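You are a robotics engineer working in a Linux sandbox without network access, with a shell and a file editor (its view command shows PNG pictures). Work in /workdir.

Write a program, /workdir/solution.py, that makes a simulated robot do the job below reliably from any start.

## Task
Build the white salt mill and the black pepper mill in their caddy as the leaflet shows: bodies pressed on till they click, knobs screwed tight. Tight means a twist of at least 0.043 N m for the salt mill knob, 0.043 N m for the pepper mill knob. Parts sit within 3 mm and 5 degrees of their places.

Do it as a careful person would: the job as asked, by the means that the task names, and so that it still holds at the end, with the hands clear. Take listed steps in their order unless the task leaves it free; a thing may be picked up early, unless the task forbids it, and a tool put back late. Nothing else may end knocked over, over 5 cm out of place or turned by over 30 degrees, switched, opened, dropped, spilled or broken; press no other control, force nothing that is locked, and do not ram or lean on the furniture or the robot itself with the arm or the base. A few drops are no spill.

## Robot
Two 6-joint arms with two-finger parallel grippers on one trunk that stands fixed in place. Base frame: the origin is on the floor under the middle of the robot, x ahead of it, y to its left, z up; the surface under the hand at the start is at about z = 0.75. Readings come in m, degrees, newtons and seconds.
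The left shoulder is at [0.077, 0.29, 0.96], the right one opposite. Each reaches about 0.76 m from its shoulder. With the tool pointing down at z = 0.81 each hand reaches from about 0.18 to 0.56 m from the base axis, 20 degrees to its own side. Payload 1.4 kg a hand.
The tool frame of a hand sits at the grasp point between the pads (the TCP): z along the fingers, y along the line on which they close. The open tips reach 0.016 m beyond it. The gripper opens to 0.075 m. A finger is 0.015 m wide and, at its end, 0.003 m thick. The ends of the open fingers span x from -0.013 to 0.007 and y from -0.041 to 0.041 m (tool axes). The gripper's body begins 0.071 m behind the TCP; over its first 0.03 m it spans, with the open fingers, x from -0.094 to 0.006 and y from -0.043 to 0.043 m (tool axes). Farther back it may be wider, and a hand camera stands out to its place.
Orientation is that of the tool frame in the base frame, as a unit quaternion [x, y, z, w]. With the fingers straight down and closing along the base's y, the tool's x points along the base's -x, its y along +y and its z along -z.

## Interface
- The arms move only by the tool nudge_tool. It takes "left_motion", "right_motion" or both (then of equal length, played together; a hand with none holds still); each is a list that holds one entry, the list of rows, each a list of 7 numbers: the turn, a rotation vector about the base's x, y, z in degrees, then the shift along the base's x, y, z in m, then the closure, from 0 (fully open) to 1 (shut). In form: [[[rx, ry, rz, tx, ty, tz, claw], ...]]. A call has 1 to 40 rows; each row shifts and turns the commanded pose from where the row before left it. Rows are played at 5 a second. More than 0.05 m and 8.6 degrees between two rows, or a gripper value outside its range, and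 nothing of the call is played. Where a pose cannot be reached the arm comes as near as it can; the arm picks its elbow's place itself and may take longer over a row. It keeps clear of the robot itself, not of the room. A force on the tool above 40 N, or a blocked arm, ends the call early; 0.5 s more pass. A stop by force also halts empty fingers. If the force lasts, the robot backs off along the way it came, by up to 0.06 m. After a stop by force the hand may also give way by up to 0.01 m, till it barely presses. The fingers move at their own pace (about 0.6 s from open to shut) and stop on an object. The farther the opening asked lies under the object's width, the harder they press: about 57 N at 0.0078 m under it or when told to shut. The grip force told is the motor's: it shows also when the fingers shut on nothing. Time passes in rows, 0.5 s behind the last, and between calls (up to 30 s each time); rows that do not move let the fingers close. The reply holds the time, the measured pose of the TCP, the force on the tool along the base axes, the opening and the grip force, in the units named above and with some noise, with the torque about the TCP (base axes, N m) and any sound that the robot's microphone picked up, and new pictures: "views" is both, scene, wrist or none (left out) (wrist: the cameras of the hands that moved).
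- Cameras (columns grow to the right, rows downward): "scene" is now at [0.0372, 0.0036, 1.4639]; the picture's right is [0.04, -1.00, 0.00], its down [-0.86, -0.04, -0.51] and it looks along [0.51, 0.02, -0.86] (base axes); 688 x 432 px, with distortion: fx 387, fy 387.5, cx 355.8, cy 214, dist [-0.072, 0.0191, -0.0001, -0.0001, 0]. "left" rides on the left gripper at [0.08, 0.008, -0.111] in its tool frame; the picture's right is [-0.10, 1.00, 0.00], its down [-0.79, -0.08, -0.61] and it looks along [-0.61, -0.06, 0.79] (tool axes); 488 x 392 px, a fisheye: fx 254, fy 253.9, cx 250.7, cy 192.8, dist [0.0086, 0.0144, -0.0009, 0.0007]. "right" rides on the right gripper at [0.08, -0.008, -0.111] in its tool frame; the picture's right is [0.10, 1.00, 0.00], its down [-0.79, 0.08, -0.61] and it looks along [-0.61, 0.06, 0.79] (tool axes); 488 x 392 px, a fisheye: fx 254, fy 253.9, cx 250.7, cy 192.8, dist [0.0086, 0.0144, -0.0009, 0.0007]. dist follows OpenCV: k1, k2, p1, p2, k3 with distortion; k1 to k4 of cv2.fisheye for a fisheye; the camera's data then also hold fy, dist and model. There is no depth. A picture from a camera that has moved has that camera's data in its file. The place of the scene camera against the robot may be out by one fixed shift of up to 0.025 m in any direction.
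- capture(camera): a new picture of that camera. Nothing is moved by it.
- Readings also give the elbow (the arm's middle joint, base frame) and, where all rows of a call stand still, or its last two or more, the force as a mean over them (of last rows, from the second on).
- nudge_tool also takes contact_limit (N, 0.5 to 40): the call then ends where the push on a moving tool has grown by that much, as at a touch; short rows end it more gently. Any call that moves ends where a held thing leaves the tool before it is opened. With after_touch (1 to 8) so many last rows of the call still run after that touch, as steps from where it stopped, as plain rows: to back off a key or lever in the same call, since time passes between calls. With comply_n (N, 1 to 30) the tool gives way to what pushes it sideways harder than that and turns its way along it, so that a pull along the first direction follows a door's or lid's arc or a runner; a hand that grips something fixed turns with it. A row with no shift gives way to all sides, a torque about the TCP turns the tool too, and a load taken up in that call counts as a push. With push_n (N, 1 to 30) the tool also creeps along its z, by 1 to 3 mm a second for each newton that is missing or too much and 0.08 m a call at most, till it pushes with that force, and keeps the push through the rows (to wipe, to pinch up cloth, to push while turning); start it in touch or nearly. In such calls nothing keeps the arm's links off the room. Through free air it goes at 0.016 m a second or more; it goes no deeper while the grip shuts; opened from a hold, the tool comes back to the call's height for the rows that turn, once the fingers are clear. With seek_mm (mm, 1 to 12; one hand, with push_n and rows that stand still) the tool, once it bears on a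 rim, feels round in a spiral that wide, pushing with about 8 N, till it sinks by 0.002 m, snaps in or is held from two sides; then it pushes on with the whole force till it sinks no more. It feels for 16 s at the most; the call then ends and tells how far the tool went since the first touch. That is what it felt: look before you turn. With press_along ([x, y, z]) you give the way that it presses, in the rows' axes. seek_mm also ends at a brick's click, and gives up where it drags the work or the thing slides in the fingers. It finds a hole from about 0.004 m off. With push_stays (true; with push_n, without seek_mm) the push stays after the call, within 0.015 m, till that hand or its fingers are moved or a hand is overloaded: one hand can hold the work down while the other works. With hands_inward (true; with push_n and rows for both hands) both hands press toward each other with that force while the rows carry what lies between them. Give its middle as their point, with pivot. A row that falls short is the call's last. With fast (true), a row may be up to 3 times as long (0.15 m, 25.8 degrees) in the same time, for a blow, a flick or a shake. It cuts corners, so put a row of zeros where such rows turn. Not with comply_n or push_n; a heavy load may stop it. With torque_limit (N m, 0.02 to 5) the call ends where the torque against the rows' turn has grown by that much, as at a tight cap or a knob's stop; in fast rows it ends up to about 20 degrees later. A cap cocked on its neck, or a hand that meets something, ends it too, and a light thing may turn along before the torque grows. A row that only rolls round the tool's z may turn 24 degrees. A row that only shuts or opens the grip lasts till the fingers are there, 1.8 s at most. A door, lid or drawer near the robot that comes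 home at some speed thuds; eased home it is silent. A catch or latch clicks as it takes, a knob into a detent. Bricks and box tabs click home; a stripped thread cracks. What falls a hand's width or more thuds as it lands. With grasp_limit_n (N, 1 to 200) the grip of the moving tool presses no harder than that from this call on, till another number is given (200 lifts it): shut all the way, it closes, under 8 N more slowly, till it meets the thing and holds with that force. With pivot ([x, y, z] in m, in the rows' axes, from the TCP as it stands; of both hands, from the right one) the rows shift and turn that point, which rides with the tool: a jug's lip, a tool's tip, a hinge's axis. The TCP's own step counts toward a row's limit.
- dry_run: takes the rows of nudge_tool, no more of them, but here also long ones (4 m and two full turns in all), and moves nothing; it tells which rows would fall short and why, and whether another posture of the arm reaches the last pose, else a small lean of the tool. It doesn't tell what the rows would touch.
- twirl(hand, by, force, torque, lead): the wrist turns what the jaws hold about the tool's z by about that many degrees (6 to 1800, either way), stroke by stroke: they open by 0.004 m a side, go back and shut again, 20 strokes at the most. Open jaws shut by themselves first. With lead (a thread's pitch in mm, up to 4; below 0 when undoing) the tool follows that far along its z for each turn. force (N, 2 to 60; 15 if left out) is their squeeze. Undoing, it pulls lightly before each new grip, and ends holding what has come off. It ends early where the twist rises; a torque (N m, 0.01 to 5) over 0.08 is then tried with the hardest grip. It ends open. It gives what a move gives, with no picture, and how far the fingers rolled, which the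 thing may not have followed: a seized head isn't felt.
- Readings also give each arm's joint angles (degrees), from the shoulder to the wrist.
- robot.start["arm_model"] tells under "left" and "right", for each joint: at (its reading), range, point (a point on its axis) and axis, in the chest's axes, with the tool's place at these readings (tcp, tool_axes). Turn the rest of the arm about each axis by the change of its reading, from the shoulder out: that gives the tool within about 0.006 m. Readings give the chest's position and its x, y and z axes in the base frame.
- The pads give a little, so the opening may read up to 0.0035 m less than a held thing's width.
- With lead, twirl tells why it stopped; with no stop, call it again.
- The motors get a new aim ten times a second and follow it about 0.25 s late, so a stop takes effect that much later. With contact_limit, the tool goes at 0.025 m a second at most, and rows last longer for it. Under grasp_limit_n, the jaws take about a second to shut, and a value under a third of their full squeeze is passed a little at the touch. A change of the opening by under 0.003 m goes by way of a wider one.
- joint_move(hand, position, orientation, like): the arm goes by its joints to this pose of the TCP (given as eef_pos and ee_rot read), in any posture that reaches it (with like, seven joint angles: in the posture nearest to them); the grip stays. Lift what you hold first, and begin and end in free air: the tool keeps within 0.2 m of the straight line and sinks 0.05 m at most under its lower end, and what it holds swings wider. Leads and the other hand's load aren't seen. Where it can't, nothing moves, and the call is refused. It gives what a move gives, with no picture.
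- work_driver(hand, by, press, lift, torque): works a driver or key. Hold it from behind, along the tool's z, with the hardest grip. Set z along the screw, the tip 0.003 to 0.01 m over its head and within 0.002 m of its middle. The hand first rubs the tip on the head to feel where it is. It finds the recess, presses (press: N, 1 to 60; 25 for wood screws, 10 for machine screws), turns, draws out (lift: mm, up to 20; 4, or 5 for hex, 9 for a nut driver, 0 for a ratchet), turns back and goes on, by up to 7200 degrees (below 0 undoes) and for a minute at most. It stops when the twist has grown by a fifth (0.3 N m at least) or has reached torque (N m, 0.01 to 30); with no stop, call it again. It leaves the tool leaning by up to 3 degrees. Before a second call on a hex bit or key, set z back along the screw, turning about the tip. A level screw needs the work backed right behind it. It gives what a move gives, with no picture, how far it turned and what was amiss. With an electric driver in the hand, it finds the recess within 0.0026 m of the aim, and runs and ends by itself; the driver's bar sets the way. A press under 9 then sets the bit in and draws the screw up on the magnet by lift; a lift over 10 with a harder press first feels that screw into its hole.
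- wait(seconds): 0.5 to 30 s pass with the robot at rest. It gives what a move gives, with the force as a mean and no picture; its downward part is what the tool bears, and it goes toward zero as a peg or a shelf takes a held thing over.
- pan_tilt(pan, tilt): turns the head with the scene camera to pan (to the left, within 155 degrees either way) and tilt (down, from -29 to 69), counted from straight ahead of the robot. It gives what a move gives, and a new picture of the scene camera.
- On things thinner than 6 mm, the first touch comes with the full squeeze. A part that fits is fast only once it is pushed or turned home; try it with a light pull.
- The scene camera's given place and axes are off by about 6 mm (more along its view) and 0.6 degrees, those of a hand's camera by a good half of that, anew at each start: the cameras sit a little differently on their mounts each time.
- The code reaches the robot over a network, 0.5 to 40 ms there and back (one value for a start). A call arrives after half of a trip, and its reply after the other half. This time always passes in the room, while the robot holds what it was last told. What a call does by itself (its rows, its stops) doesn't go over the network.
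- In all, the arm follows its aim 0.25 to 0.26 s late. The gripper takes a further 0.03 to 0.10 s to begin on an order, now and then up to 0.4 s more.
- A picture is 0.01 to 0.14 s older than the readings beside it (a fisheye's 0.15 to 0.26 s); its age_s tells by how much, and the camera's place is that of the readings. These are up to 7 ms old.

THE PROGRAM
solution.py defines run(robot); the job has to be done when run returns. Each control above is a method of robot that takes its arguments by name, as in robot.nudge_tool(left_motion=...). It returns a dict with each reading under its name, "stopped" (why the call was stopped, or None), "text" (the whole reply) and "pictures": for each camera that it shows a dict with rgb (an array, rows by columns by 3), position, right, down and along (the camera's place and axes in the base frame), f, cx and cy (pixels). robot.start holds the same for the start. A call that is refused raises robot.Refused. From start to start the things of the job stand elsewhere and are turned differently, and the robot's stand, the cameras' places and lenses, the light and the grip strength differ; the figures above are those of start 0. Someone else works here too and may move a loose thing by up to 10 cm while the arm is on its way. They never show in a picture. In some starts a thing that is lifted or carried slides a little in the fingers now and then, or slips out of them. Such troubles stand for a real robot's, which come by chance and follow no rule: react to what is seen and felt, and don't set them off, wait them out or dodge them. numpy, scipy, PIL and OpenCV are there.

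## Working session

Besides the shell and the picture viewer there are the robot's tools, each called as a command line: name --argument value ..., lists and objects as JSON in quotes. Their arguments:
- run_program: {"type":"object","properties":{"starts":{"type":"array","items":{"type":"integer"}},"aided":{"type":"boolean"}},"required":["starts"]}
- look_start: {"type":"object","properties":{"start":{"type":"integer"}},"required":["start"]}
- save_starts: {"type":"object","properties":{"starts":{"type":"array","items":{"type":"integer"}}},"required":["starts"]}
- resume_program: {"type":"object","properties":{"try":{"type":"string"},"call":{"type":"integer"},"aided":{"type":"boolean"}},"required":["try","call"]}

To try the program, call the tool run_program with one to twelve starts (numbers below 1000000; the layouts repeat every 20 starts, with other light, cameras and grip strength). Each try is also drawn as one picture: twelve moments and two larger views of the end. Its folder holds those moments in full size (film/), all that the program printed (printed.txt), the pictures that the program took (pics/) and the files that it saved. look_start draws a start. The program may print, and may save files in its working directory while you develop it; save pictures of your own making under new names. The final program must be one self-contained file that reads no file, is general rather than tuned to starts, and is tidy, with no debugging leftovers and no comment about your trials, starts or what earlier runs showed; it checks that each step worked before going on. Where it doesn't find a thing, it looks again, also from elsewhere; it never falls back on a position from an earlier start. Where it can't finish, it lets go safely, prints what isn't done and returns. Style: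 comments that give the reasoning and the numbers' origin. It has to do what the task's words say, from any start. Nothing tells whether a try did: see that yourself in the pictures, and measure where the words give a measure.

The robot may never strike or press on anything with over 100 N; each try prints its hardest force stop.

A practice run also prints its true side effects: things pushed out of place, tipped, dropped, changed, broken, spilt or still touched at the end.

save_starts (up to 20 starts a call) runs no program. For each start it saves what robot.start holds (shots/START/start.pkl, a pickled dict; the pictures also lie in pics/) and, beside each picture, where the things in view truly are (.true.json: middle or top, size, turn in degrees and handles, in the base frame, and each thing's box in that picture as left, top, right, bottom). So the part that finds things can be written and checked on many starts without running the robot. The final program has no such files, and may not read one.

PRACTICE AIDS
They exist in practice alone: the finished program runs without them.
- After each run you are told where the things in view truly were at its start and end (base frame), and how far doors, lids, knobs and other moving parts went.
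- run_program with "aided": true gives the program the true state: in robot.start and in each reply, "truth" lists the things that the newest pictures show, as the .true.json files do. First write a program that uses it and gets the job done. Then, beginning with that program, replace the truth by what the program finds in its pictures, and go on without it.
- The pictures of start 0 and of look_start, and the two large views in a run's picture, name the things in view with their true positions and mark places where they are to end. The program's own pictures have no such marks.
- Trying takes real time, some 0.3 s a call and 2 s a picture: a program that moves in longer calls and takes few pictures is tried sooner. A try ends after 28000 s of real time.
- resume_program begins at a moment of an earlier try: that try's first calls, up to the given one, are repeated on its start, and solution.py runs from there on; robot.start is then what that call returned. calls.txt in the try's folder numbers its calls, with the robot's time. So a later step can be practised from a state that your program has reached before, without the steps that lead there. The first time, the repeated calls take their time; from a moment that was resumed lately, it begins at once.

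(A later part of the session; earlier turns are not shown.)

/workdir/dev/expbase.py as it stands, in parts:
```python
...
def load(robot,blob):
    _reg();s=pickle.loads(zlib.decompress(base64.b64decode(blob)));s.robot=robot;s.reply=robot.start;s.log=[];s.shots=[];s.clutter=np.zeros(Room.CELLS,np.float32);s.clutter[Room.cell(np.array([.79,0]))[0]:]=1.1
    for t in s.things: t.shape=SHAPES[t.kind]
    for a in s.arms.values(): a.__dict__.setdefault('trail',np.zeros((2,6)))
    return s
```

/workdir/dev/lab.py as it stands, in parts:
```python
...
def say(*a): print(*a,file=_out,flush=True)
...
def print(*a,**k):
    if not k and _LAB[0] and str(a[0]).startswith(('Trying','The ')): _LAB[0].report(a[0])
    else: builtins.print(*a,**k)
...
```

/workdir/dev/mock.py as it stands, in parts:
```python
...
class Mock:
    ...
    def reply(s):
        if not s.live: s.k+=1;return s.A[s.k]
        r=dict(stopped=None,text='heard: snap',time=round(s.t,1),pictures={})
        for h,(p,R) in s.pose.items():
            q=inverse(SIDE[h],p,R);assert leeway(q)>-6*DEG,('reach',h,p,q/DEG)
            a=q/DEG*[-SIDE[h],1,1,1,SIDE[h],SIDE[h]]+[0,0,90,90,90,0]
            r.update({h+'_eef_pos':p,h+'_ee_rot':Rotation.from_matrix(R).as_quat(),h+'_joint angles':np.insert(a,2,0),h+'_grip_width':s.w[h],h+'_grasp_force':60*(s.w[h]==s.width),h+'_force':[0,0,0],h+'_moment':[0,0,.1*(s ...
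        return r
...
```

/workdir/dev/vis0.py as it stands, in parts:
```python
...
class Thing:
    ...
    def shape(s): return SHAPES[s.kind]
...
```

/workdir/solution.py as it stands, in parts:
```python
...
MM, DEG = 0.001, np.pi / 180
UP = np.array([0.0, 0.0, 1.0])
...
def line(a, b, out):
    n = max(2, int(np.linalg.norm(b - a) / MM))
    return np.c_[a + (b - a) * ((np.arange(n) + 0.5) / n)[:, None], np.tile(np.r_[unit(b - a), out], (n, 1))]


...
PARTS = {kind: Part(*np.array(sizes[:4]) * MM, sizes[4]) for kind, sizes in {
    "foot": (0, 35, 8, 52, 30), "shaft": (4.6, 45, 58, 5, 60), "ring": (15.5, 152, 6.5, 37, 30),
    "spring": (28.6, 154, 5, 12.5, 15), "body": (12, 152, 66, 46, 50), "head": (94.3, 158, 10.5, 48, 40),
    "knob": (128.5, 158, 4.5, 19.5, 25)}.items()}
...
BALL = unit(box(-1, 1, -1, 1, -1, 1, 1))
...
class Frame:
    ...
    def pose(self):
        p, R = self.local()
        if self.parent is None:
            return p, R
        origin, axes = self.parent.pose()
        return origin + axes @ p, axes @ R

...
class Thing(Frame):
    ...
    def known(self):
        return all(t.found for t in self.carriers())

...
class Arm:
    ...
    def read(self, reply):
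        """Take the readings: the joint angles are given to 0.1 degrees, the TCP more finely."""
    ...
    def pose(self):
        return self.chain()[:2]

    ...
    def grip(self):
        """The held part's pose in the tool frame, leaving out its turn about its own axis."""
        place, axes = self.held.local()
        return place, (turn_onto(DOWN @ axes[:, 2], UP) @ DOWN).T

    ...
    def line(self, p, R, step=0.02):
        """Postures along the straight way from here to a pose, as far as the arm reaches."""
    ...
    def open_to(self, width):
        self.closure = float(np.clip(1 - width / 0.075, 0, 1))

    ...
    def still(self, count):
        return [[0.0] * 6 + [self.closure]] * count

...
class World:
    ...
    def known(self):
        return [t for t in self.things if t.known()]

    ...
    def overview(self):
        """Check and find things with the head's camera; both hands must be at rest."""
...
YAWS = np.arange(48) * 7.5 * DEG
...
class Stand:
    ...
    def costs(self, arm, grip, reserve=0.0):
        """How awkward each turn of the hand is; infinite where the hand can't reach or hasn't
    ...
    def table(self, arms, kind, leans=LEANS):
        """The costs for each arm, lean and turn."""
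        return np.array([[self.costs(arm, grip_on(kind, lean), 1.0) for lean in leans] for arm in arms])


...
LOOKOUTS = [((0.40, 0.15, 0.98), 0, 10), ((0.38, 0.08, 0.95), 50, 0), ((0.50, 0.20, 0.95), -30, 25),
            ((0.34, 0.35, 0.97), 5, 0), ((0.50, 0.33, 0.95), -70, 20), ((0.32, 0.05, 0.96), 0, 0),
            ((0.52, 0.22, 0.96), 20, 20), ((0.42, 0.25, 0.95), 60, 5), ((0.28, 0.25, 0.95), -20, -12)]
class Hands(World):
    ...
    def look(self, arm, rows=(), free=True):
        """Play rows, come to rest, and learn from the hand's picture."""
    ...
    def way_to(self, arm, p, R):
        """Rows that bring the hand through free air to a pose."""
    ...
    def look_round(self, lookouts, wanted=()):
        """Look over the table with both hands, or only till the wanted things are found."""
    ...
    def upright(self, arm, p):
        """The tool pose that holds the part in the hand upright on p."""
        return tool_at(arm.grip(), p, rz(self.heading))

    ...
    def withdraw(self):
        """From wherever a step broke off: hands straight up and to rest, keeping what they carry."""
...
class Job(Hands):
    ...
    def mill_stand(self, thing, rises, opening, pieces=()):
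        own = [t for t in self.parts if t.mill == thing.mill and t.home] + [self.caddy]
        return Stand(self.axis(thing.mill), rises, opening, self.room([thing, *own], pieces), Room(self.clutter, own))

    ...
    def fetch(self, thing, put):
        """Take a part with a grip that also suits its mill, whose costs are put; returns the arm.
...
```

```bash
cd /workdir; cat src/p9_job.py
```

```text
# ---------------------------------------------------------------- the job

PITCH = 0.8 * MM
# A knob goes 4.8 mm, or six turns, down its thread. It takes up to one turn more to find the
# thread, and the head turns along with it by a tenth.
TURNS = 7.6
# The task asks for 0.043 N m. The measured twist scatters by 0.013, so it has to show this, twice.
TIGHT = 0.08


class Job(Hands):
    def __init__(self, robot):
        super().__init__(robot)
        self.ready = False
        self.turned, self.tight = dict.fromkeys(MILLS, 0.0), set()

    # ------------------------------------------------ places

    def well(self, mill):
        return np.r_[self.caddy.shape.wells[MILLS.index(mill)], self.caddy.shape.floor]

    def axis(self, mill, height=0.0):
        """The point of a mill's axis this high over its foot's lower end."""
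        foot = self.part(mill, "foot")
        return (foot.pose()[0] if foot.home else placed(self.well(mill)[None], *self.caddy.pose())[0]) + UP * height

    def tip(self, mill, height):
        """The point this high on the upright through the shaft's tip."""
        p, R = self.part(mill, "shaft").pose()
        return p + R[:, 2] * SHAPES["shaft"].height + UP * (height - TIP)

    def height(self, thing):
        return thing.pose()[0][2] - self.axis(thing.mill)[2]

    def mill_stand(self, thing, rises, opening, pieces=()):
        own = [t for t in self.parts if t.mill == thing.mill and t.home] + [self.caddy]
        return Stand(self.axis(thing.mill), rises, opening, self.room([thing, *own], pieces), Room(self.clutter, own))

    def vary(self, costs):
        """After a setback the costs are shaken, so that the step is tried another way."""
        return costs + self.whim * self.rng.random(costs.shape[:-1] + (1,)) + self.whim * self.rng.random(len(YAWS))

    def seek(self, *things):
        """Make sure that it is known where things are."""
        if not all(t.known() for t in things):
            self.withdraw()
            self.overview()
            self.look_round(LOOKOUTS[::-1], things)
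        for thing in things:
            if not thing.known():
                raise Setback(f"the {thing.name} is nowhere to be seen")

    # ------------------------------------------------ bringing a part to its mill

    def fetch(self, thing, put):
        """Take a part with a grip that also suits its mill, whose costs are put; returns the arm.
        Where that is awkward, the part is first set down at a place that is handier."""
        def picks():
            return self.vary(self.table_stand(thing, thing.pose()[0]).table(self.arms, thing.kind))

        def take(plan):
            cost, hand, lean, first = plan
            if np.isinf(cost):
                raise Setback(f"no grip brings the {thing.name} to its mill")
            self.take(self.arms[hand], thing, grip_on(thing.kind, LEANS[lean]), SPINS[first])
            return self.arms[hand]

        pick = picks()
        direct = best_grip(pick, put)
        if direct[0] > 3 + 2 * self.whim and thing.kind != "shaft":
            ways = [(stand, stand.table(self.arms, thing.kind)) for stand in self.free_stands(thing)]
            costs = [best_grip(pick, table)[0] + best_grip(table, put)[0] + 1.5 for _, table in ways]
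            if min(costs, default=np.inf) < direct[0]:
                stand, table = ways[np.argmin(costs)]
                self.put_down(take(best_grip(pick, table)), [stand])
                direct = best_grip(picks(), put)
        return take(direct)

    def fit(self, thing):
        arm, part = next((arm for arm in self.arms if arm.held is thing), None), PARTS[thing.kind]
        if arm and thing.kind != "shaft":
            # A try has failed, so it is gripped anew. A shaft wouldn't stand.
            self.put_down(arm, self.free_stands(thing))
        self.seek(self.caddy, thing)
        stand = self.mill_stand(thing, np.linspace(part.seat, part.high, 4), part.width + 0.012)
        # A head must be free to turn by 72 degrees, to find the shaft's square.
        span = 10 * (thing.kind == "head")
        if not (arm and arm.held):
            arm = self.fetch(thing, over_span(self.vary(stand.table(self.arms, thing.kind)), span))
        costs = self.vary(stand.costs(arm, arm.grip()))
        self.carry(arm, stand, np.minimum(over_span(costs, span), over_span(costs, span // 2) + 5))
        place = self.caddy.pose()[0]
        self.check({self.caddy: self.fits.get(self.caddy, 1)})
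        if not self.caddy.found or np.linalg.norm(self.caddy.pose()[0] - place) > 0.005:
            raise Setback("the caddy has been moved")
        getattr(self, "fit_" + thing.kind)(arm, thing.mill)

    # ------------------------------------------------ fitting

    def aim(self, arm, place, across=0.5, short=0.0):
        """Bring the held part onto the shoulder's arc through place(), so far short of it."""
        point = arm.held.local()[0]
        slant = arm.arc(point) / arm.arc(point)[2]
        limits = spread(np.array([across, across, 1.8]), np.array([1.2, 1.2, 3]))
        self.steer(arm, lambda: self.upright(arm, place() + short * slant), point, limits, slant=slant)

    def nod(self, arm, height):
        """Bring the held part to a height by the shoulder alone. Joints that move together
        break loose at different moments, which throws the part aside; one joint can't."""
        way = height - self.height(arm.held)
        angles = np.linspace(0, way / arm.arc(arm.held.local()[0])[2], int(abs(way) / 0.003) + 2)[1:]
        self.look(arm, arm.rows(arm.posture() + np.outer(angles, np.eye(6)[1])), free=False)

    def feel(self, arm, centre, radius, tilt):
        """Slide the held part once round a circle under a push of 2 N. The soft wrist lets it
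        trail by a few millimetres, so it truly goes round a smaller circle. A tilt lowers its
        trailing side, so that a sleeve hooks on to its peg instead of sliding past it."""
        ways = np.vstack([OUTWARD[0] / 2, OUTWARD[::12], OUTWARD[4], OUTWARD[16] / 2, 0 * UP])
        path = [arm.posture_for(*tool_at(arm.grip(), centre + radius * way, turn(np.cross(way, UP) * tilt) @ rz(self.heading)))
                for way in ways]
        self.stir(arm.held.mill, 2)
        self.look(arm, arm.rows(path, 2.0, arm.held.local()[0]), free=False)

    def enter(self, arm, line, mouth, inside, radii=(2.5, 4, 5.5), tilt=0.0):
        """Line the held part up over a narrow mouth at this height on line(mill, height), and
        lower it till it is under the height inside. If it lands on the rim it feels round by radii
        (mm); then it is lifted and tried again, also nearer and farther, as the camera judges
        distance least well."""
        thing = arm.held
        self.lower(arm, line(thing.mill, mouth + 0.008))
        for aside in np.array([0, 0, 1.5, -1.5, 0, 3, -3]) * MM:
            def place():
                return line(thing.mill, mouth) + aside * unit((thing.pose()[0] - arm.camera.pose()[0]) * [1, 1, 0])

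            self.aim(arm, place, short=0.0045)
            self.nod(arm, min(mouth - 0.0065, inside - 0.0035))
            for radius in (*radii, None):
                if self.height(thing) < inside:
                    return
                if radius:
                    self.feel(arm, place(), radius * MM, tilt)
            self.stir(thing.mill)
            self.nod(arm, mouth + 0.009)
        raise Setback(f"the {thing.name} doesn't go in")

    def stir(self, mill, strength=1):
        """A touch may shift the caddy on the table and a mill in its well, and tilt a bare shaft."""
        foot, shaft = self.part(mill, "foot"), self.part(mill, "shaft")
        self.belief.loosen(self.caddy.block, strength * spread(np.array([0.3, 0.3, 0]), np.array([0, 0, 0.3])))
        if foot.home:
            self.belief.fade(foot.block, 0.8, spread(np.array([0.9, 0.9, 0.3]), 0))
        if shaft.home and not self.part(mill, "head").home:
            self.belief.fade(shaft.block, 0.85, spread(0.3, np.array([0.6, 0.6, 0])))

    def leave(self, arm, play, rise, gap=0.012):
        """Let go of a part on its seat, where it has this much play (mm), and draw the hand up."""
        thing, seat = arm.held, PARTS[arm.held.kind].seat
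        if thing.kind == "foot":
            thing.attach(self.caddy, self.well(thing.mill), np.eye(3), spread(np.array([play, play, 0.3]), 0))
        else:
            if thing.kind == "knob":
                seat = np.clip(self.height(thing), seat + 0.003, seat + 0.0055)
            thing.attach(self.part(thing.mill, "foot"), UP * seat, np.eye(3), spread(np.array([play, play, 0.4]), 0))
        thing.home = True
        self.stir(thing.mill)
        self.let_go(arm, gap)
        if self.rise(arm, rise).get(thing, 1) < 0.3:
            thing.home = thing.found = False
            raise Setback(f"the {thing.name} isn't seen in its place")

    # ------------------------------------------------ the leaflet's steps
    # Heights are over the foot's lower end: the well's rim is at 7.4 mm, the foot's socket at 14.6,
    # its rim at 19.6, the ring's top at 30 and the body's top at 100.

    def fit_foot(self, arm, mill):
        self.enter(arm, self.axis, 0.0074, 0.0052)
        self.leave(arm, 0.9, 0.04)

    def fit_shaft(self, arm, mill):
        self.enter(arm, self.axis, 0.0146, 0.011)
        self.lower(arm, self.axis(mill, 0.003), touch=True)
        self.leave(arm, 0.3, 0.085, 0.022)

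    def fit_ring(self, arm, mill):
        self.aim(arm, lambda: self.tip(mill, TIP + 0.01), 1.5)
        self.lower(arm, self.axis(mill, 0.085))
        self.lower(arm, self.axis(mill, 0.045))
        self.enter(arm, self.axis, 0.0196, 0.0175)
        self.leave(arm, 0.5, 0.13)

    def fit_spring(self, arm, mill):
        self.enter(arm, self.tip, TIP, TIP - 0.003, radii=())
        for height in (0.11, 0.07, 0.033):
            self.lower(arm, self.axis(mill, height))
        self.leave(arm, 1.2, 0.12)

    def fit_body(self, arm, mill):
        self.aim(arm, lambda: self.tip(mill, TIP + 0.01), 1.5)
        self.lower(arm, self.axis(mill, 0.085))
        self.heard = ""
        self.enter(arm, self.axis, 0.03, 0.0265, radii=(5, 7.5, 10), tilt=4 * DEG)
        self.lower(arm, self.axis(mill, 0.012), touch=True)
        for force in (4, 9, 15, 0):
            if "snap" in self.heard or "click" in self.heard:
                return self.leave(arm, 0.2, 0.065)
            self.press(arm, force)
        raise Setback(f"the {mill} body didn't click")

    def fit_head(self, arm, mill):
        head, first = arm.held, self.heading
        self.enter(arm, self.tip, TIP, TIP - 0.0035, radii=())
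        # Its square hole meets the shaft's square at 120 mm, and takes it within 13 degrees either
        # way. It is lifted before each turn, or it would drag the shaft round.
        for angle in (0, 18, 36, 54, 72, 63, 45, 27, 9):
            if angle:
                self.lower(arm, self.tip(mill, 0.127))
                self.heading = first - angle * DEG
                self.play(arm, arm.rows(arm.line(*self.upright(arm, self.tip(mill, 0.126)))))
                self.aim(arm, lambda: self.tip(mill, 0.124), 0.8)
            self.lower(arm, self.tip(mill, 0.114), touch=True)
            if self.height(head) < 0.118:
                break
        else:
            raise Setback(f"the {mill} head doesn't go over the shaft's square")
        self.enter(arm, self.axis, 0.1, 0.099)
        self.press(arm, 2)
        self.leave(arm, 0.5, 0.055)

    def fit_knob(self, arm, mill):
        self.enter(arm, self.tip, TIP, TIP - 0.0035)
        self.press(arm, 2)
        self.leave(arm, 0.5, 0.04)

    # ------------------------------------------------ screwing

    def knob_costs(self, mill, arms, pieces=()):
        stand = self.mill_stand(self.part(mill, "knob"), PARTS["knob"].seat + np.array([0, 0.02, 0.05]), 0.03, pieces)
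        return stand.table(arms, "knob")

    def start_strokes(self, arm, knob, stroke):
        lean, first, count = stroke
        if not count:
            raise Setback(f"no room to turn the {knob.name}")
        # The head's dome falls away round the knob, which leaves room to grip under its taper.
        self.grip, self.headings = grip_on("knob", LEANS[lean], 0.0015), YAWS[first] - YAWS[:count + 1]
        self.surround(arm, knob, self.grip, SPINS[first], 0.03)

    def swing(self, arm, knob, headings, push=0.0):
        """Rows that swing the hand round the knob's axis."""
        path = np.array([arm.posture_for(*tool_at(self.grip, knob.pose()[0], rz(a))) for a in headings])
        if arm.leeway(path).min() < -5 * DEG:
            raise Setback(f"the hand can't swing round the {knob.name}")
        return arm.rows(path, push, self.grip[0])

    def swing_back(self, arm, knob):
        self.stir(knob.mill)
        self.belief.loosen(knob.block, spread(np.array([0.1, 0.1, 0.15]), 0))
        self.look(arm, self.swing(arm, knob, self.headings[-2::-1]))
        self.steer(arm, lambda: tool_at(self.grip, knob.pose()[0], rz(self.headings[0])), PAD, spread(1.0, 3), 3)

    def run_down(self, mill):
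        """Turn the knob down its thread with one hand. A push of 2 N makes the thread take, and
        brakes the head on the body."""
        knob = self.part(mill, "knob")
        self.seek(knob)
        strokes = [widest_stroke(table) for table in self.knob_costs(mill, self.arms)]
        arm, stroke = max(zip(self.arms, strokes),
                          key=lambda pair: pair[1][2] * (1 + self.whim * self.rng.random()) - 4 * pair[0].resting)
        self.start_strokes(arm, knob, stroke)
        sweep = (self.headings[0] - self.headings[-1]) / (2 * np.pi)
        while True:
            self.shut(arm, knob, 12)
            self.play(arm, self.swing(arm, knob, self.headings[1:], 2.0))
            self.let_go(arm, 0.01)
            self.turned[mill] += sweep
            knob.p[2] = max(knob.p[2] - 0.9 * PITCH * sweep, PARTS["knob"].seat)
            if self.turned[mill] >= TURNS:
                return self.rise(arm, 0.05)
            self.swing_back(arm, knob)

    def plan_tightening(self, mill):
        """The best pair: one hand lying nearly level round the head, the other turning the knob."""
        head, leans, plans = self.part(mill, "head"), np.array([80, 90]) * DEG, []
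        margin = 0.018 * (1 + self.whim * (self.rng.random() - 0.35))
        stand = self.mill_stand(head, PARTS["head"].seat + np.array([0, 0.02, 0.05]), 0.07)
        for holder, table in zip(self.arms, self.vary(stand.table(self.arms, "head", leans))):
            # It is least in the way when it points at the other arm's shoulder.
            way = shoulder(-holder.side) - head.pose()[0]
            for costs, lean in zip(table + 0.5 * wrap(YAWS - np.arctan2(way[1], way[0])) ** 2, leans):
                if np.isfinite(costs.min()):
                    grip, spin = grip_on("head", lean), SPINS[costs.argmin()]
                    pieces = holder.berth(margin, holder.posture_for(*tool_at(grip, head.pose()[0], spin)))
                    stroke = widest_stroke(self.knob_costs(mill, [self.other(holder)], pieces)[0])
                    merit = min(stroke[2], 10) - 2 * costs.min() - abs(LEANS[stroke[0]]) / (20 * DEG) - 50 * (not stroke[2])
                    plans.append((merit, holder, grip, spin, stroke))
        if not plans:
            raise Setback(f"no hand can hold the {head.name}")
        return max(plans, key=lambda plan: plan[0])[1:]

    def twist(self, arm, knob):
        """Swing the hand clockwise; returns the torque about the knob's axis against it."""
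        self.play(arm, self.swing(arm, knob, self.headings[1:]) + arm.still(2))
        torques = [arm.moment[2]]
        # One reading scatters by 0.022 N m.
        for _ in range(5):
            self.play(arm, arm.still(1))
            torques.append(arm.moment[2])
        return np.mean(torques)

    def tighten(self, mill):
        """Hold the head and turn the knob till the fingers slip round it. At a grip of 15 N they do
        at about 0.12 N m, so they can't strip the thread; if they slip too soon, they grip harder.
        The arm's own friction is measured first, with open fingers."""
        head, knob = self.part(mill, "head"), self.part(mill, "knob")
        self.seek(knob)
        holder, grip, spin, stroke = self.plan_tightening(mill)
        arm = self.other(holder)
        self.surround(holder, head, grip, spin, 0.07)
        self.shut(holder, head, 25)
        holder.steadying = True
        self.stir(mill)
        self.start_strokes(arm, knob, stroke)
        idle, torques, force = self.twist(arm, knob), [0.0], 15
        if abs(idle) > 0.1:
            raise Setback("the hands are in each other's way")
        while min(torques[-2:]) < TIGHT:
            turns = len(torques) * (self.headings[0] - self.headings[-1]) / (2 * np.pi)
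            if turns > 3.5:
                raise Setback(f"the {knob.name} doesn't get tight")
            if torques[-1] < TIGHT and (min(torques[-2:]) > 0.025 or turns > 2):
                force = min(force + 4, 31)
            self.swing_back(arm, knob)
            self.shut(arm, knob, force)
            torques.append(self.twist(arm, knob) - idle)
            self.let_go(arm, 0.01)
        self.rise(arm, 0.05)
        self.rest(arm)
        holder.steadying = False
        self.let_go(holder, 0.025)
        self.rise(holder, 0.05)
        if self.height(knob) > PARTS["knob"].seat + 0.0025:
            raise Setback(f"the {knob.name} isn't down on the head")
        self.tight.add(mill)
        print(f"The {knob.name} took a twist of {np.mean(torques[-2:]):.2f} N m.")

    # ------------------------------------------------ the whole job

    def prepare(self):
        """Find the things, and learn from them how the arms and cameras truly sit."""
        for arm in self.arms:
            self.rest(arm)
        self.overview()
        self.look_round(LOOKOUTS[:4])
        self.look_round(LOOKOUTS[4:], self.things)
        self.ready = True

    def left_to_do(self):
        """The steps that aren't done, in the leaflet's order: name, method and its arguments."""
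        return ([("look over the table", self.prepare)] * (not self.ready)
                + [(f"fit the {t.name}", self.fit, t) for t in self.parts if not t.home]
                + [(f"screw down the {mill} knob", self.run_down, mill) for mill in MILLS if self.turned[mill] < TURNS]
                + [(f"tighten the {mill} knob", self.tighten, mill) for mill in MILLS if mill not in self.tight])

    def build(self):
        """Do the steps, each with up to six tries; returns why it gave up, if it did."""
        setbacks, why = Counter(), None
        while steps := self.left_to_do():
            name, step, *arguments = steps[0]
            try:
                if why and self.ready:
                    self.withdraw()
                    self.overview()
                why, self.whim = None, min(0.5 * setbacks[name], 1.5)
                step(*arguments)
            except TROUBLES as setback:
                why, setbacks[name] = setback, setbacks[name] + 1
                print(f"Trying to {name}: {why}.")
                if setbacks[name] == 6:
                    return why

    def finish(self):
        """Put down what is still in a hand, a shaft in its holder, and take the hands clear."""
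        self.withdraw()
        for arm in self.arms:
            if arm.held and arm.held.kind == "shaft":
                socket = placed(SOCKETS, *self.holder.pose())[MILLS.index(arm.held.mill)]
                self.put_down(arm, [self.table_stand(arm.held, socket)])
            elif arm.held:
                self.put_down(arm, self.free_stands(arm.held))
            self.rest(arm)


def run(robot):
    job = Job(robot)
    job.build()
    for _ in range(3):
        try:
            job.finish()
            break
        except TROUBLES as setback:
            print(f"Clearing the hands: {setback}.")
    left = [name for name, *_ in job.left_to_do()]
    print("Not done: " + "; ".join(left) + "." if left else "Both mills are built, and their knobs are tight.")
```

```bash
cd /workdir; sed -n 175,235p runs/029_start162/calls.txt | cut -c1-220; ls dev; cat dev/lab.py; cat dev/exp15.py; cat dev/exp17.py; cat build.sh
```

```text
175 450.9 s pan_tilt
176 457.1 s nudge_tool
177 459.7 s nudge_tool
178 461.0 s nudge_tool
179 461.9 s nudge_tool
180 463.9 s nudge_tool
181 466.0 s nudge_tool
182 470.0 s nudge_tool
183 471.5 s nudge_tool
184 474.8 s nudge_tool
185 475.5 s joint_move
186 476.2 s joint_move
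187 477.2 s pan_tilt
188 478.8 s pan_tilt
189 482.1 s nudge_tool
190 486.2 s nudge_tool
191 489.8 s nudge_tool
192 493.6 s nudge_tool
193 497.7 s nudge_tool
194 502.1 s nudge_tool
195 507.3 s nudge_tool
196 511.9 s nudge_tool
197 515.8 s nudge_tool
198 519.4 s nudge_tool
199 521.9 s nudge_tool
200 526.9 s nudge_tool
201 530.4 s nudge_tool
202 534.6 s nudge_tool
203 541.8 s nudge_tool
204 544.5 s nudge_tool
205 546.6 s nudge_tool
206 549.9 s nudge_tool
207 555.6 s nudge_tool
208 556.6 s pan_tilt
209 558.3 s pan_tilt
210 562.4 s nudge_tool
211 566.5 s nudge_tool
212 570.2 s nudge_tool
213 574.2 s nudge_tool
214 578.9 s nudge_tool
215 583.6 s nudge_tool
216 587.6 s nudge_tool
217 593.2 s nudge_tool
218 595.3 s nudge_tool
219 597.8 s nudge_tool
220 604.3 s nudge_tool
221 605.3 s pan_tilt
222 606.9 s pan_tilt
223 610.3 s nudge_tool
224 614.9 s nudge_tool
225 618.5 s nudge_tool
226 623.0 s nudge_tool
227 627.6 s nudge_tool
228 632.4 s nudge_tool
229 636.9 s nudge_tool
230 641.6 s nudge_tool
231 645.1 s nudge_tool
232 649.2 s nudge_tool
233 651.8 s nudge_tool
234 656.2 s nudge_tool
235 660.1 s nudge_tool
aims.py
b143.py
ba.py
ba2.py
ba_models.py
base0.py
blob.sh
body1.py
det.py
det0.py
dry.py
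dry2.py
ent.py
exp1.py
exp10.py
exp11.py
exp12.py
exp13.py
exp14.py
exp15.py
exp16.py
exp17.py
exp2.py
exp3.py
exp4.py
exp5.py
exp6.py
exp7.py
exp8.py
exp9.py
expbase.py
feat.py
gripz.py
heads.py
jobs.py
lab.py
leaves.py
lib.py
mock.py
relerr.py
replay.py
replay3.py
seg.sh
selfgap.py
slide2.py
slide3.py
slides.py
slides2.py
track.py
tries.py
twin.py
vis0.py
vw.py

import pickle, time, base64, zlib, traceback
np.set_printoptions(precision=1,suppress=True,linewidth=200)
def _reg():
    import types,sys
    m=types.ModuleType(__name__);m.__dict__.update(globals());sys.modules[__name__]=m
_out=open('log.txt','w')
def say(*a): print(*a,file=_out,flush=True)
import builtins
_LAB=[None]
def print(*a,**k):
    if not k and _LAB[0] and str(a[0]).startswith(('Trying','The ')): _LAB[0].report(a[0])
    else: builtins.print(*a,**k)
def _traced(name):
    def f(s,*a,**k):
        say('%s(%s) [%d t%.0f]'%(name,' '.join(getattr(x,'name',x) for x in a if isinstance(x,(str,Thing,Arm))),s.calls,s.reply['time']));t=time.process_time()
        r=getattr(super(Lab,s),name)(*a,**k)
        if name in('fit','tighten','run_down'): say(' done',name,'cpu %.0f'%(time.process_time()-t));s.mark(name)
        return r
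    return f
class Lab(Job):
    def __init__(s,robot):
        _reg();super().__init__(robot);_LAB[0]=s;s.log=[robot.start];s.calls=0;s.truth={};s.shots=[];s.scenes=[];s.springs=None;s.note(robot.start)
    def __getstate__(s): return {k:v for k,v in s.__dict__.items() if k not in('robot','log','view','reply','shots','scenes')}
    for _n in('fit','tighten','run_down','fetch','put_down','seek','feel','overview','take','carry','enter','leave','withdraw','rest','let_go','press','nod'): locals()[_n]=_traced(_n)
    def call(s,tool,**a):
        try: r=super().call(tool,**a)
        except Setback as e: say('REFUSED',tool,e);raise
        s.calls+=1;s.log.append(dict(r,tool=tool,args=a,pictures=None));s.note(r)
        extra=[l for l in r['text'].split('\n') if l and not l.startswith(('left_','right_','time','chest','head pan','left joints','right joints','pictures'))]
        if r['stopped'] or extra: say('   >>',s.calls,r['stopped'],extra)
        if 'scene' in r.get('pictures',{}): s.scenes.append(dict(call=s.calls,reply=r,pieces=[a.pieces() for a in s.arms]))
        return r
    def note(s,r):
        for t in r.get('truth',[]):
            n=t['name']
            if n=='mill spring':
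                sp=[u for u in s.things if u.kind=='spring' and u.known()]
                if len(sp)<2: continue
                n=min(sp,key=lambda u:np.linalg.norm(u.pose()[0]-t['centre'])).name
            elif n.split()[0] in('salt','pepper'): n=n.split()[0]+' '+n.split()[-1]
            elif n in('mill caddy','shaft holder'): n=n.split()[-1]
            else: continue
            old=s.truth.get(n);s.truth[n]=dict(t,call=s.calls)
            th=next((u for u in s.things if u.name==n),None)
            if old and th and not isinstance(th.parent,Arm) and (np.linalg.norm(np.subtract(old['centre'],t['centre']))>.004 or abs(old['tilt']-t['tilt'])>4):
                say('   MOVED',n,old['call'],s.calls,np.array(old['centre'])*1000,np.array(t['centre'])*1000,'tilt',old['tilt'],t['tilt'])
    def mark(s,name):
        say('MARK',name,s.calls,s.reply['time']);pickle.dump(s,open(f'state_{s.calls}.pkl','wb'))
    def report(s,e):
        if 'took a twist' in e: say(e);builtins.print(e);return
        say('SETBACK',s.calls,e);print('SETBACK',s.calls,str(e)[:150])
        import sys
        if not isinstance(sys.exc_info()[1],Setback): say(traceback.format_exc());print('BUG')
    def pin(s,view,thing,p,R):
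        super().pin(view,thing,p,R);say('  found',thing.name,p*1000)
    def audit(s,chart,things):
        super().audit(chart,things);say('  audit',[t.name for t in things],'missing',[t.name for t in s.things if not t.known()])
    def follow_slide(s,view,thing):
        p=thing.p;q,R=thing.local();super().follow_slide(view,thing)
        if p is not thing.p: say('  SLIDE',thing.name,(thing.p-q)*1000,turn_vector(thing.R@R.T)/DEG)
    def tell_apart(s,view,thing):
        p=thing.p;super().tell_apart(view,thing)
        if p is not thing.p: say('  SWAP',thing.name)
    def twist(s,arm,knob):
        r=super().twist(arm,knob);say('  twist %.3f'%r,'M',arm.moment*100,'F',arm.force,'g%.1f'%s.reply[arm.name+'_grasp_force'],'holder M',s.other(arm).moment*100);return r
    def save(s):
        for sh in s.shots: sh['free']=cv2.imencode('.png',sh['free'])[1];sh['pic']=dict(sh['pic'],rgb=None)
        pickle.dump(s.log,open('log.pkl','wb'));pickle.dump(s.shots,open('shots.pkl','wb'));pickle.dump(s.scenes,open('scenes.pkl','wb'))
    watch=None
    def surround(s,arm,thing,grip,spin,opening):
        s.watch=thing;say('surround',arm.name,thing.name,'lean %.0f yaw %.0f'%(-np.arctan2(grip[1][0,2],-grip[1][2,2])/DEG,np.arctan2(spin[1,0],spin[0,0])/DEG),'[%d]'%s.calls);return super().surround(arm,thing,grip,spin,opening)
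    def see(s,a):
        p0,R0=a.pose();t0=time.process_time();sup=super().see(a);p1,R1=a.pose();t=a.held or s.watch
        say(' look',s.calls,a.name[0],(p1-p0)*1000,turn_vector(R1@R0.T)/DEG,'lag%.1f w%.1f cpu%.1f'%(a.lag()/DEG,a.opening*1000,time.process_time()-t0),' '.join('%s%s:%d'%((u.mill or '')[:1],u.kind[:2],v*100) for u,v in sup.items() if v<.4 or u is t),s.tell(t) if t else '')
        s.shots.append(dict(call=s.calls,hand=a.name,pic=s.reply['pictures'][a.name],cam=a.camera.pose(),tool=a.pose(),opening=a.opening,things={t.name:t.pose() for t in s.things if t.known()},truth=dict(s.truth),free=s.view.free,held=a.held and a.held.name,sup={u.name:v for u,v in sup.items()}))
        return sup
    def err(s,t):
        p,R=t.pose();return (p+R[:,2]*t.shape.height/2-s.truth[t.name]['centre'])*1000
    def tell(s,t):
        if t.name not in s.truth or not t.known(): return ''
        u=s.truth[t.name];R=t.pose()[1];out='| %s'%t.name
        if u['call']!=s.calls: return out+' OLD'
        out+=' err %s tilt %d/%.1f'%(s.err(t),u['tilt'],np.arccos(min(1,R[2,2]))/DEG)
        if isinstance(t.parent,Arm):
            p,A=t.parent.pose();out+=' inhand %s'%((u['centre']-p)@A*1000)
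        f=s.truth.get(t.mill+' foot')
        if t.kind!='foot' and s.part(t.mill,'foot').home and np.hypot(*np.subtract(u['centre'],f['centre'])[:2])<.02:
            out+=' rel %s'%((np.subtract(u['centre'],f['centre'])-UP*(t.shape.height-.019)/2)*1000)
        return out
    def steer(s,*a,**k):
        c=s.calls;m=super().steer(*a,**k);say('  steer',s.calls-c,m[:3]*1000,m[3:]/DEG);return m
    def yaws(s,mill): return ' '.join('%s %d%s z%.0f t%d'%(k,s.truth[mill+' '+k]['yaw'],'' if s.truth[mill+' '+k]['call']==s.calls else '?',s.truth[mill+' '+k]['centre'][2]*1000,s.truth[mill+' '+k]['tilt']) for k in('knob','shaft','head','body','foot'))
    def swing_back(s,arm,knob):
        super().swing_back(arm,knob);say('  yaws',s.yaws(knob.mill))
    def start_strokes(s,arm,knob,stroke):
        say('strokes',arm.name,'lean %.0f first %.0f sweep %.0f'%(LEANS[stroke[0]]/DEG,stroke[1]*7.5,stroke[2]*7.5));super().start_strokes(arm,knob,stroke)
def load(robot,blob):
    _reg();s=pickle.loads(zlib.decompress(base64.b64decode(blob)));s.robot=robot;s.reply=robot.start;s.log=[];s.shots=[];s.scenes=[]
    for t in s.things: t.shape=SHAPES[t.kind]
    return s

_run=run
def run(robot):
    global Job
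    box=[]
    def make(r): box.append(Exp(r));return box[0]
    Job=make
    try: _run(robot)
    except Exception as e: say(traceback.format_exc());print('FAILED',box[0].calls,repr(e)[:200])
    finally:
        box[0].save();say('END',box[0].calls,box[0].reply['time'])
class Exp(Lab): pass

class Exp(Lab):
    n=0
    def report(s,e):
        super().report(e);s.n+="Trying" in e
        if s.n>10: raise RuntimeError('too many setbacks')
    def call(s,tool,**a):
        if s.reply['time']>2100: raise RuntimeError('too long')
        return super().call(tool,**a)

class Exp(Lab):
  def left_to_do(s): return [x for x in super().left_to_do() if x[0] in('look over the table','fit the pepper foot','fit the pepper shaft','fit the pepper ring','fit the pepper body')]
  def fit_body(s,arm,mill):
    thing=arm.held;rng=np.random.default_rng(int(s.reply['time']*10))
    s.aim(arm, lambda: s.tip(mill, TIP + 0.01), 1.5);s.lower(arm, s.axis(mill, 0.085));s.lower(arm, s.axis(mill, 0.038))
    def true():
        T=s.truth;return (np.subtract(T[thing.name]['centre'],T[mill+' ring']['centre'])-thing.pose()[1][:,2]*.044+UP*.0224)*1000
    a0=rng.random()*7
    for n in range(4):
        a=a0+n*1.6;off=np.array([np.cos(a),np.sin(a),0])*(2 if n%2 else 3)*MM
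        for tilt in rng.permutation([0,2.5,4]):
            place=lambda:s.axis(mill,.03)+off
            s.aim(arm,place,short=.0045);s.nod(arm,.022);out=[true()]
            for r in (4,6,8):
                if true()[2]<25.5: break
                s.feel(arm,place(),r*MM,tilt*DEG);out.append(true())
            say('TRIAL',n,tilt,len(out)-1,'in' if out[-1][2]<25.5 else 'OUT',*[o.round() for o in out],'ring t',s.truth[mill+' ring']['tilt'],'caddy',s.truth['caddy']['centre'])
            s.stir(mill)
            if out[-1][2]<25.5: s.lower(arm,s.axis(mill,.024),touch=True)
            s.lower(arm,s.axis(mill,.039),touch=True)
    raise RuntimeError('trials done')
#!/bin/bash
# usage: build.sh extra files...
cat src/p[0-9]*.py "$@" > solution.py
```

```bash
cd /workdir; cat dev/mock.py; cat dev/lib.py; grep -l "slipped\|left the tool" runs/*/printed.txt | xargs grep -H "slipped\|left the tool" | cut -c1-200
```

```text
# kinematics-only dry run: python3 dev/mock.py START...   (uses solution.py built with dev/lab.py)
import sys,pickle,json,glob,os
src=open('/workdir/solution.py').read();os.makedirs('/tmp/mock',exist_ok=True);os.chdir('/tmp/mock');exec(compile(src,'/workdir/solution.py','exec'))
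class Mock:
    class Refused(Exception): pass
    def __init__(s,st):
        s.A=pickle.load(open(glob.glob(f'/workdir/runs/02[12]_start{st}/all.pkl')[0],'rb'));s.start=s.A[0];s.k=0;s.t=0;s.width=0;s.live=False
    def go_live(s):
        s.live=True;r=s.A[s.k]
        s.pose={h:[np.array(r[h+'_eef_pos']),Rotation.from_quat(r[h+'_ee_rot']).as_matrix()] for h in SIDE};s.w={h:.075 for h in SIDE}
    def reply(s):
        if not s.live: s.k+=1;return s.A[s.k]
        r=dict(stopped=None,text='heard: snap',time=round(s.t,1),pictures={})
        for h,(p,R) in s.pose.items():
            q=inverse(SIDE[h],p,R);assert leeway(q)>-6*DEG,('reach',h,p,q/DEG)
            a=q/DEG*[-SIDE[h],1,1,1,SIDE[h],SIDE[h]]+[0,0,90,90,90,0]
            r.update({h+'_eef_pos':p,h+'_ee_rot':Rotation.from_matrix(R).as_quat(),h+'_joint angles':np.insert(a,2,0),h+'_grip_width':s.w[h],h+'_grasp_force':60*(s.w[h]==s.width),h+'_force':[0,0,0],h+'_moment':[0,0,.1*(s.w[h]==s.width)]})
        return r
    def nudge_tool(s,left_motion=None,right_motion=None,pivot=None,**k):
        for h,m in(('left',left_motion),('right',right_motion)):
            if m:
                assert 1<=len(m[0])<=40;s.t+=.5+.2*len(m[0])
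                for row in m[0]:
                    assert np.linalg.norm(row[:3])<=8.6 and np.linalg.norm(row[3:6])<=.05 and 0<=row[6]<=1
                    s.pose[h][0]=s.pose[h][0]+row[3:6];s.pose[h][1]=turn(np.array(row[:3])*DEG)@s.pose[h][1]
                    if any(row[:6]) or row[6]<1 or 'grasp_limit_n' in k: s.w[h]=.075*(1-row[6]) if row[6]<1 else s.width
        return s.reply()
    def __getattr__(s,n): return lambda **k:s.reply()
class M(Lab):
    def see(s,a):
        if not s.robot.live: return World.see(s,a)
        s.fits={};return {}
    def check(s,*a,**k):
        if not s.robot.live: super().check(*a,**k)
    def overview(s):
        if not s.robot.live: super().overview()
    def shut(s,a,t,*x,**k): s.robot.width=PARTS[t.kind].width;super().shut(a,t,*x,**k)
    def mark(s,n): say('MARK',n,s.calls,s.reply['time'])
    def yaws(s,m): return ''
    def note(s,r): pass
    def fetch(s,t,put):
        pick=s.table_stand(t,t.pose()[0]).table(s.arms,t.kind);c=best_grip(pick,put);s.costs.append('%s%s:%.1f'%(t.mill[0],t.kind[:2],c[0]))
        return super().fetch(t,put)
    def put_down(s,*a): s.costs.append('DOWN');super().put_down(*a)
    def start_strokes(s,arm,knob,stroke): s.costs.append('%s%d'%(arm.name[0].upper(),stroke[2]*7.5));super().start_strokes(arm,knob,stroke)
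def one(st):
    global _out
    _out=open(f'log{st}.txt','w');R=Mock(st);s=M(R);s.costs=[];t0=time.process_time()
    s.call('x');s.call('x');s.overview()
    looks=''
    for a in s.arms:
        for place,heading,lean in LOOKOUTS:
            p=np.array(place)*[1,a.side,1];x,y,_=p-shoulder(a.side);q=a.posture_for(p,attitude(np.arctan2(y,x)+heading*a.side*DEG,lean*DEG))
            looks+='R' if not a.leeway(q)>0 else '.' if route(a,q,s.room()) is not None else 'X'
        looks+=' '
    f=f'state{st}.pkl'
    if os.path.exists(f) and '-f' not in sys.argv:
        s=pickle.load(open(f,'rb'));_LAB[0]=s;[setattr(a,'barred',[]) for a in s.arms];s.robot=R;s.log=[];s.shots=[];s.scenes=[];R.k=len(R.A)-1;s.reply=R.A[-1]
        for t in s.things: t.shape=SHAPES[t.kind]
    else:
        while R.k<len(R.A)-1:
            r=s.call('x')
            for a in s.arms:
                if a.name in r.get('pictures',{}): s.check(s.see(a),always=True)
        _reg();pickle.dump(s,open(f,'wb'))
    R.go_live();s.ready=True
    for a in s.arms: a.aim=a.read_pose;a.FRICTION=a.BY_LOAD=a.HANG=np.zeros(6);a.resting=False
    try: s.build();s.finish()
    except Exception: print(traceback.format_exc())
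    print(st,looks,s.calls,'t%.0f cpu%.0f'%(R.t,time.process_time()-t0),' '.join(s.costs),[x[0] for x in s.left_to_do()][:1],flush=True)
for st in sys.argv[1:]:
    if st[0]!='-': one(int(st))
# loads the sources into this namespace, with dev helpers
import glob,pickle,time,sys,os
for _f in sorted(glob.glob('/workdir/src/p[0-9]*.py')): exec(compile(open(_f).read(),_f,'exec'))
np.set_printoptions(precision=2,suppress=True,linewidth=200)
def draw(view,things,solids,scale=2,mask=True):
    im=cv2.resize(view.rgb[...,::-1],None,fx=scale,fy=scale,interpolation=cv2.INTER_CUBIC)
    for t in things:
        p,R=t.pose()
        for q in view.project(outline(view,t.shape,p,R,solids,gap=max(.5,4/scale))[0]@R.T+p):
            x,y=np.round((q+.5)*scale-.5).astype(int);im[y,x]=(0,255,0)
    if mask:
        m=cv2.resize(view.free,None,fx=scale,fy=scale,interpolation=cv2.INTER_NEAREST);im[cv2.morphologyEx(m,cv2.MORPH_GRADIENT,np.ones((2,2)))>0]=(255,0,255)
    return im
def grid(ims,c):
    ims=list(ims)+[ims[0]*0]*(-len(ims)%c)
    return np.vstack([np.hstack(ims[i:i+c]) for i in range(0,len(ims),c)])
class Fixed:
    def __init__(s,p,R,kind=None): s.pp=(p,R);s.shape=SHAPES.get(kind)
    def pose(s): return s.pp
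def shot_view(sh):
    v=View(sh['pic'],Fixed(*sh['cam']));v.free=sh['free'];return v
def shot_things(sh): return {n:Fixed(*p,n.split()[-1]) for n,p in sh['things'].items()}
def shot_image(sh,scale=2,overlay=True):
    v=shot_view(sh);T=shot_things(sh).values()
    im=draw(v,T if overlay else [],[(t.shape,*t.pose()) for t in T],scale,mask=overlay);cv2.putText(im,str(sh['call']),(10,30),0,1,(0,255,255),2);return im
@lru_cache(40)
def pic_files(run):
    L=pickle.load(open(run+'/log.pkl','rb'));out={}
    for h in SIDE:
        files=sorted(glob.glob(f'{run}/pics/*_{h}.png'),key=lambda f:int(os.path.basename(f).split('_')[0]))[1:]
        calls=[k for k,r in enumerate(L) if k and r['args'].get('views')=='wrist' and h+'_motion' in r['args']]
        assert len(files)==len(calls),(len(files),len(calls))
        out.update({(k,h):f for k,f in zip(calls,files)})
    return out
class Shots(dict):
    def __init__(s,run):
        s.run=glob.glob(f'/workdir/runs/{run}*')[0];s.update({sh['call']:sh for sh in pickle.load(open(s.run+'/shots.pkl','rb'))})
    def full(s,call):
        sh=dict(s[call])
        if sh['pic']['rgb'] is None:
            sh['pic']=dict(sh['pic'],rgb=cv2.imread(pic_files(s.run)[call,sh['hand']])[...,::-1].copy());sh['free']=cv2.imdecode(sh['free'],0)
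        return sh
runs/024_start132/printed.txt:SETBACK 245 Trying to fit the pepper head: the pepper head slipped out of the fingers.
runs/024_start132/printed.txt:SETBACK 684 Trying to tighten the salt knob: stopped in row 8 (right hand): the held thing left the tool; the commanded pose is now the measured one.
runs/024_start138/printed.txt:SETBACK 289 Trying to fit the salt head: the salt head slipped out of the fingers.
runs/024_start139/printed.txt:SETBACK 489 Trying to screw down the pepper knob: stopped in row 2 (left hand): the held thing left the tool; the commanded pose is now the measured one.
runs/029_start162/printed.txt:Trying to fit the pepper body: the pepper body slipped out of the fingers.
runs/029_start168/printed.txt:Trying to screw down the pepper knob: stopped in row 14 (right hand): the held thing left the tool; the commanded pose is now the measured one.
```

```bash
cd /workdir; for f in $(grep -l "slipped out" runs/*/log.txt); do echo == $f; grep -n -B9 -A3 "SETBACK.*slipped out" $f | cut -c1-230; done; python3 - <<'E'
import pickle
L=pickle.load(open('/workdir/runs/024_start132/log.pkl','rb'))
print(L[0]['truth'][3])
E
grep -H "spring" runs/*/printed.txt | cut -c1-200 | head -20
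```

```text
== runs/024_start132/log.txt
373-fetch(pepper head) [239 t618]
374-take(right pepper head) [239 t618]
375-surround right pepper head lean 25 yaw 23 [239]
376-rest(left) [239 t618]
377-rest(left) [240 t624]
378- look 241 r [-0.2 -0.5 -0.1] [-0.  0. -0.] lag0.2 w69.9 cpu0.8 phe:76 | pepper head err [-10.5   2.5   0. ] tilt 0/0.0
379- look 242 r [1.5 0.3 1.2] [ 0.1 -0.3  0. ] lag-0.2 w69.9 cpu0.6 phe:74 | pepper head err [-10.5   2.5   0. ] tilt 0/0.0
380-  steer 1 [ 0.8  0.2 -0. ] [-0.4 -0.3 -0. ]
381-   >> 245 stopped in row 8 (right hand): the held thing left the tool; the commanded pose is now the measured one ['stopped in row 8 (right hand): the held thing left the tool; the commanded pose is now the measured one']
382:SETBACK 245 Trying to fit the pepper head: the pepper head slipped out of the fingers.
383-withdraw() [245 t636]
384-let_go(right) [245 t636]
385- look 247 r [-0.2  0.2 -0.7] [0.  0.1 0. ] lag0.8 w28.2 cpu0.7  
== runs/024_start138/log.txt
472-fetch(salt head) [285 t783]
473-take(right salt head) [285 t783]
474-surround right salt head lean 45 yaw 45 [285]
475-rest(left) [285 t783]
476-rest(left) [285 t783]
477- look 286 r [ 0.5 -0.   0.5] [ 0.1 -0.1 -0. ] lag0.4 w69.6 cpu0.3 she:72 | salt head err [2.3 2.8 0. ] tilt 0/0.0
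478- look 287 r [ 0.3 -0.2 -0.3] [ 0. -0. -0.] lag0.1 w69.6 cpu0.2 she:64 | salt head err [2.3 2.8 0. ] tilt 0/0.0
479-  steer 0 [ 0.5 -0.1  0.7] [ 0.1 -0.2  0.2]
480-   >> 289 stopped in row 8 (right hand): the held thing left the tool; the commanded pose is now the measured one ['stopped in row 8 (right hand): the held thing left the tool; the commanded pose is now the measured one']
481:SETBACK 289 Trying to fit the salt head: the salt head slipped out of the fingers.
482-withdraw() [289 t797]
483-let_go(right) [289 t797]
484- look 291 r [0. 0. 0.] [0. 0. 0.] lag-0.1 w25.2 cpu0.1  
{'name': 'salt grinder ring', 'centre': [0.465, 0.452, 0.757], 'size': [0.037, 0.037, 0.014], 'yaw': -142.0, 'tilt': 0, 'foot_top_z': [0.75, 0.764]}
runs/008_start0/printed.txt:    salt spring est [466.3 304.4 758. ] tilt 0.0 | true [466. 304. 758.] 0 -174.0 
runs/008_start0/printed.txt:    salt spring est [466.3 304.4 758. ] tilt 0.0 | true [466. 304. 758.] 0 -174.0 
runs/008_start0/printed.txt:  grip salt spring 0.0124 11.6 at [2.4 0.1 1.7]
runs/008_start0/printed.txt:    salt spring est [467.4 303.6 784.9] tilt 0.3 | true [467. 303. 785.] 0 -172.0 
runs/008_start0/printed.txt:photo spring 147
runs/008_start0/printed.txt:    salt spring est [ 336.7  -14.  1013.1] tilt 72.8 | true [ 336.  -14. 1014.] 72 157.0 
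runs/008_start0/printed.txt:photo spring 151
runs/008_start0/printed.txt:    salt spring est [ 343.   -13.8 1028.7] tilt 81.1 | true [ 341.  -13. 1030.] 81 71.0 
runs/008_start0/printed.txt:photo spring 155
runs/008_start0/printed.txt:    salt spring est [ 355.6    4.5 1016.3] tilt 81.6 | true [ 355.    5. 1017.] 81 27.0 
runs/008_start0/printed.txt:    salt spring est [467.5 303.5 778.7] tilt 0.4 | true [467. 302. 779.] 1 -172.0 
runs/008_start0/printed.txt:    salt spring est [464.8 303.4 758. ] tilt 0.0 | true [464. 302. 758.] 0 -172.0 
runs/014_start0/printed.txt:plan pepper spring right lean -25 cost 1.2 [270.  142.5]
runs/014_start0/printed.txt:    pepper spring true [ 559. -175.  758.] tilt 0 yaw 142.0 | err [-0.5 -0.2  0. ] tilt 0.0 
runs/014_start0/printed.txt:    pepper spring true [ 559. -175.  758.] tilt 0 yaw 142.0 | err [-0.5 -0.2  0. ] tilt 0.0 
runs/014_start0/printed.txt:    pepper spring true [ 558. -175.  793.] tilt 0 yaw 142.0 | err [ 0.4 -0.3 -1.2] tilt 0.6 
runs/014_start0/printed.txt:    pepper spring true [483. -21. 922.] tilt 0 yaw 16.0 | err [-1.   0.5  0.7] tilt 0.2 
runs/014_start0/printed.txt:    pepper spring true [481. -20. 909.] tilt 0 yaw 16.0 | err [-0.3 -0.4 -0.3] tilt 0.2 
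runs/014_start0/printed.txt:    pepper spring true [480. -22. 899.] tilt 0 yaw 16.0 | err [-0.2  0.5  0. ] tilt 0.3 
runs/014_start0/printed.txt:    pepper spring true [480. -21. 848.] tilt 0 yaw 16.0 | err [ 0.   0.  -0.1] tilt 0.3 
```

```bash
cd /workdir; cat > dev/exp18.py <<'E'

class Exp(Lab):
  """drop every part from a carry, to see how they land"""
  dropped=();tries={}
  def left_to_do(s):
    if not s.ready: return super().left_to_do()[:1]
    order=[t for k in('knob','spring','ring','head','foot','body','shaft') for t in s.parts if t.kind==k and t not in s.dropped and s.tries.get(t.name,0)<2]
    return [('drop the '+t.name,s.drop,t) for t in order]+[('photo',s.photo)]*(not getattr(s,'shot',0))
  def offers(s,chart,kind,least): return [o for o in super().offers(chart,kind,least) if o[1] not in s.dropped]
  def trial(s,view,thing,*pose): return 0 if thing in s.dropped else super().trial(view,thing,*pose)
  def note(s,r):
    super().note(r)
    s.seen=getattr(s,'seen',{})
    for t in r.get('truth',[]):
      if t['name']!='mill spring': s.seen[t['name']]=t
  def room(s,without=(),pieces=()):
    extra=[np.array(s.truth[t.name]['centre'])+BALL*max(t.shape.radius,.5*t.shape.height*(t.kind!='shaft')) for t in s.dropped if t.name in s.truth]
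    return super().room(without,[*pieces,*extra])
  def drop(s,t):
    s.tries=dict(s.tries,**{t.name:s.tries.get(t.name,0)+1})
    if not t.known(): return
    part=PARTS[t.kind];rng=np.random.default_rng(int(s.reply['time']*10))
    stand=s.mill_stand(t,np.linspace(part.seat,part.high,4),part.width+.012)
    arm=s.fetch(t,stand.table(s.arms,t.kind))
    rows=[]
    if rng.random()<.7:
      s.heading=YAWS[stand.costs(arm,arm.grip()).argmin()]
      aim=arm.aim;rows=s.way_to(arm,*s.upright(arm,stand.p+UP*stand.rises.max()))
      k=int(rng.uniform(.1,.6)*len(rows))
    else: rows=arm.rows(arm.line(arm.pose()[0]+UP*.03,arm.pose()[1],step=.011));k=0
    arm.open_to(arm.opening+.008)
    for row in rows[k:]: row[6]=arm.closure
    say('DROP',t.name,'row',k,'of',len(rows),'z %.0f'%((t.pose()[0][2]-.75+sum(r[5] for r in rows[:k]))*1000),'lean %.0f'%(-np.arctan2(arm.grip()[1][0,2],-arm.grip()[1][2,2])/DEG),'from',t.pose()[0]*1000)
    arm.held=None;t.found=False;t.parent=None;s.dropped+=(t,);s.watch=None
    s.look(arm,rows+arm.still(4))
  def photo(s):
    s.shot=1;s.withdraw();s.overview();s.look_round(LOOKOUTS);s.withdraw();s.overview()
    for t in s.reply['truth']: say('FINAL',t)
E
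./build.sh dev/lab.py dev/exp18.py; python3 -c "import ast;ast.parse(open('solution.py').read())"
```

```text
(no output)
```

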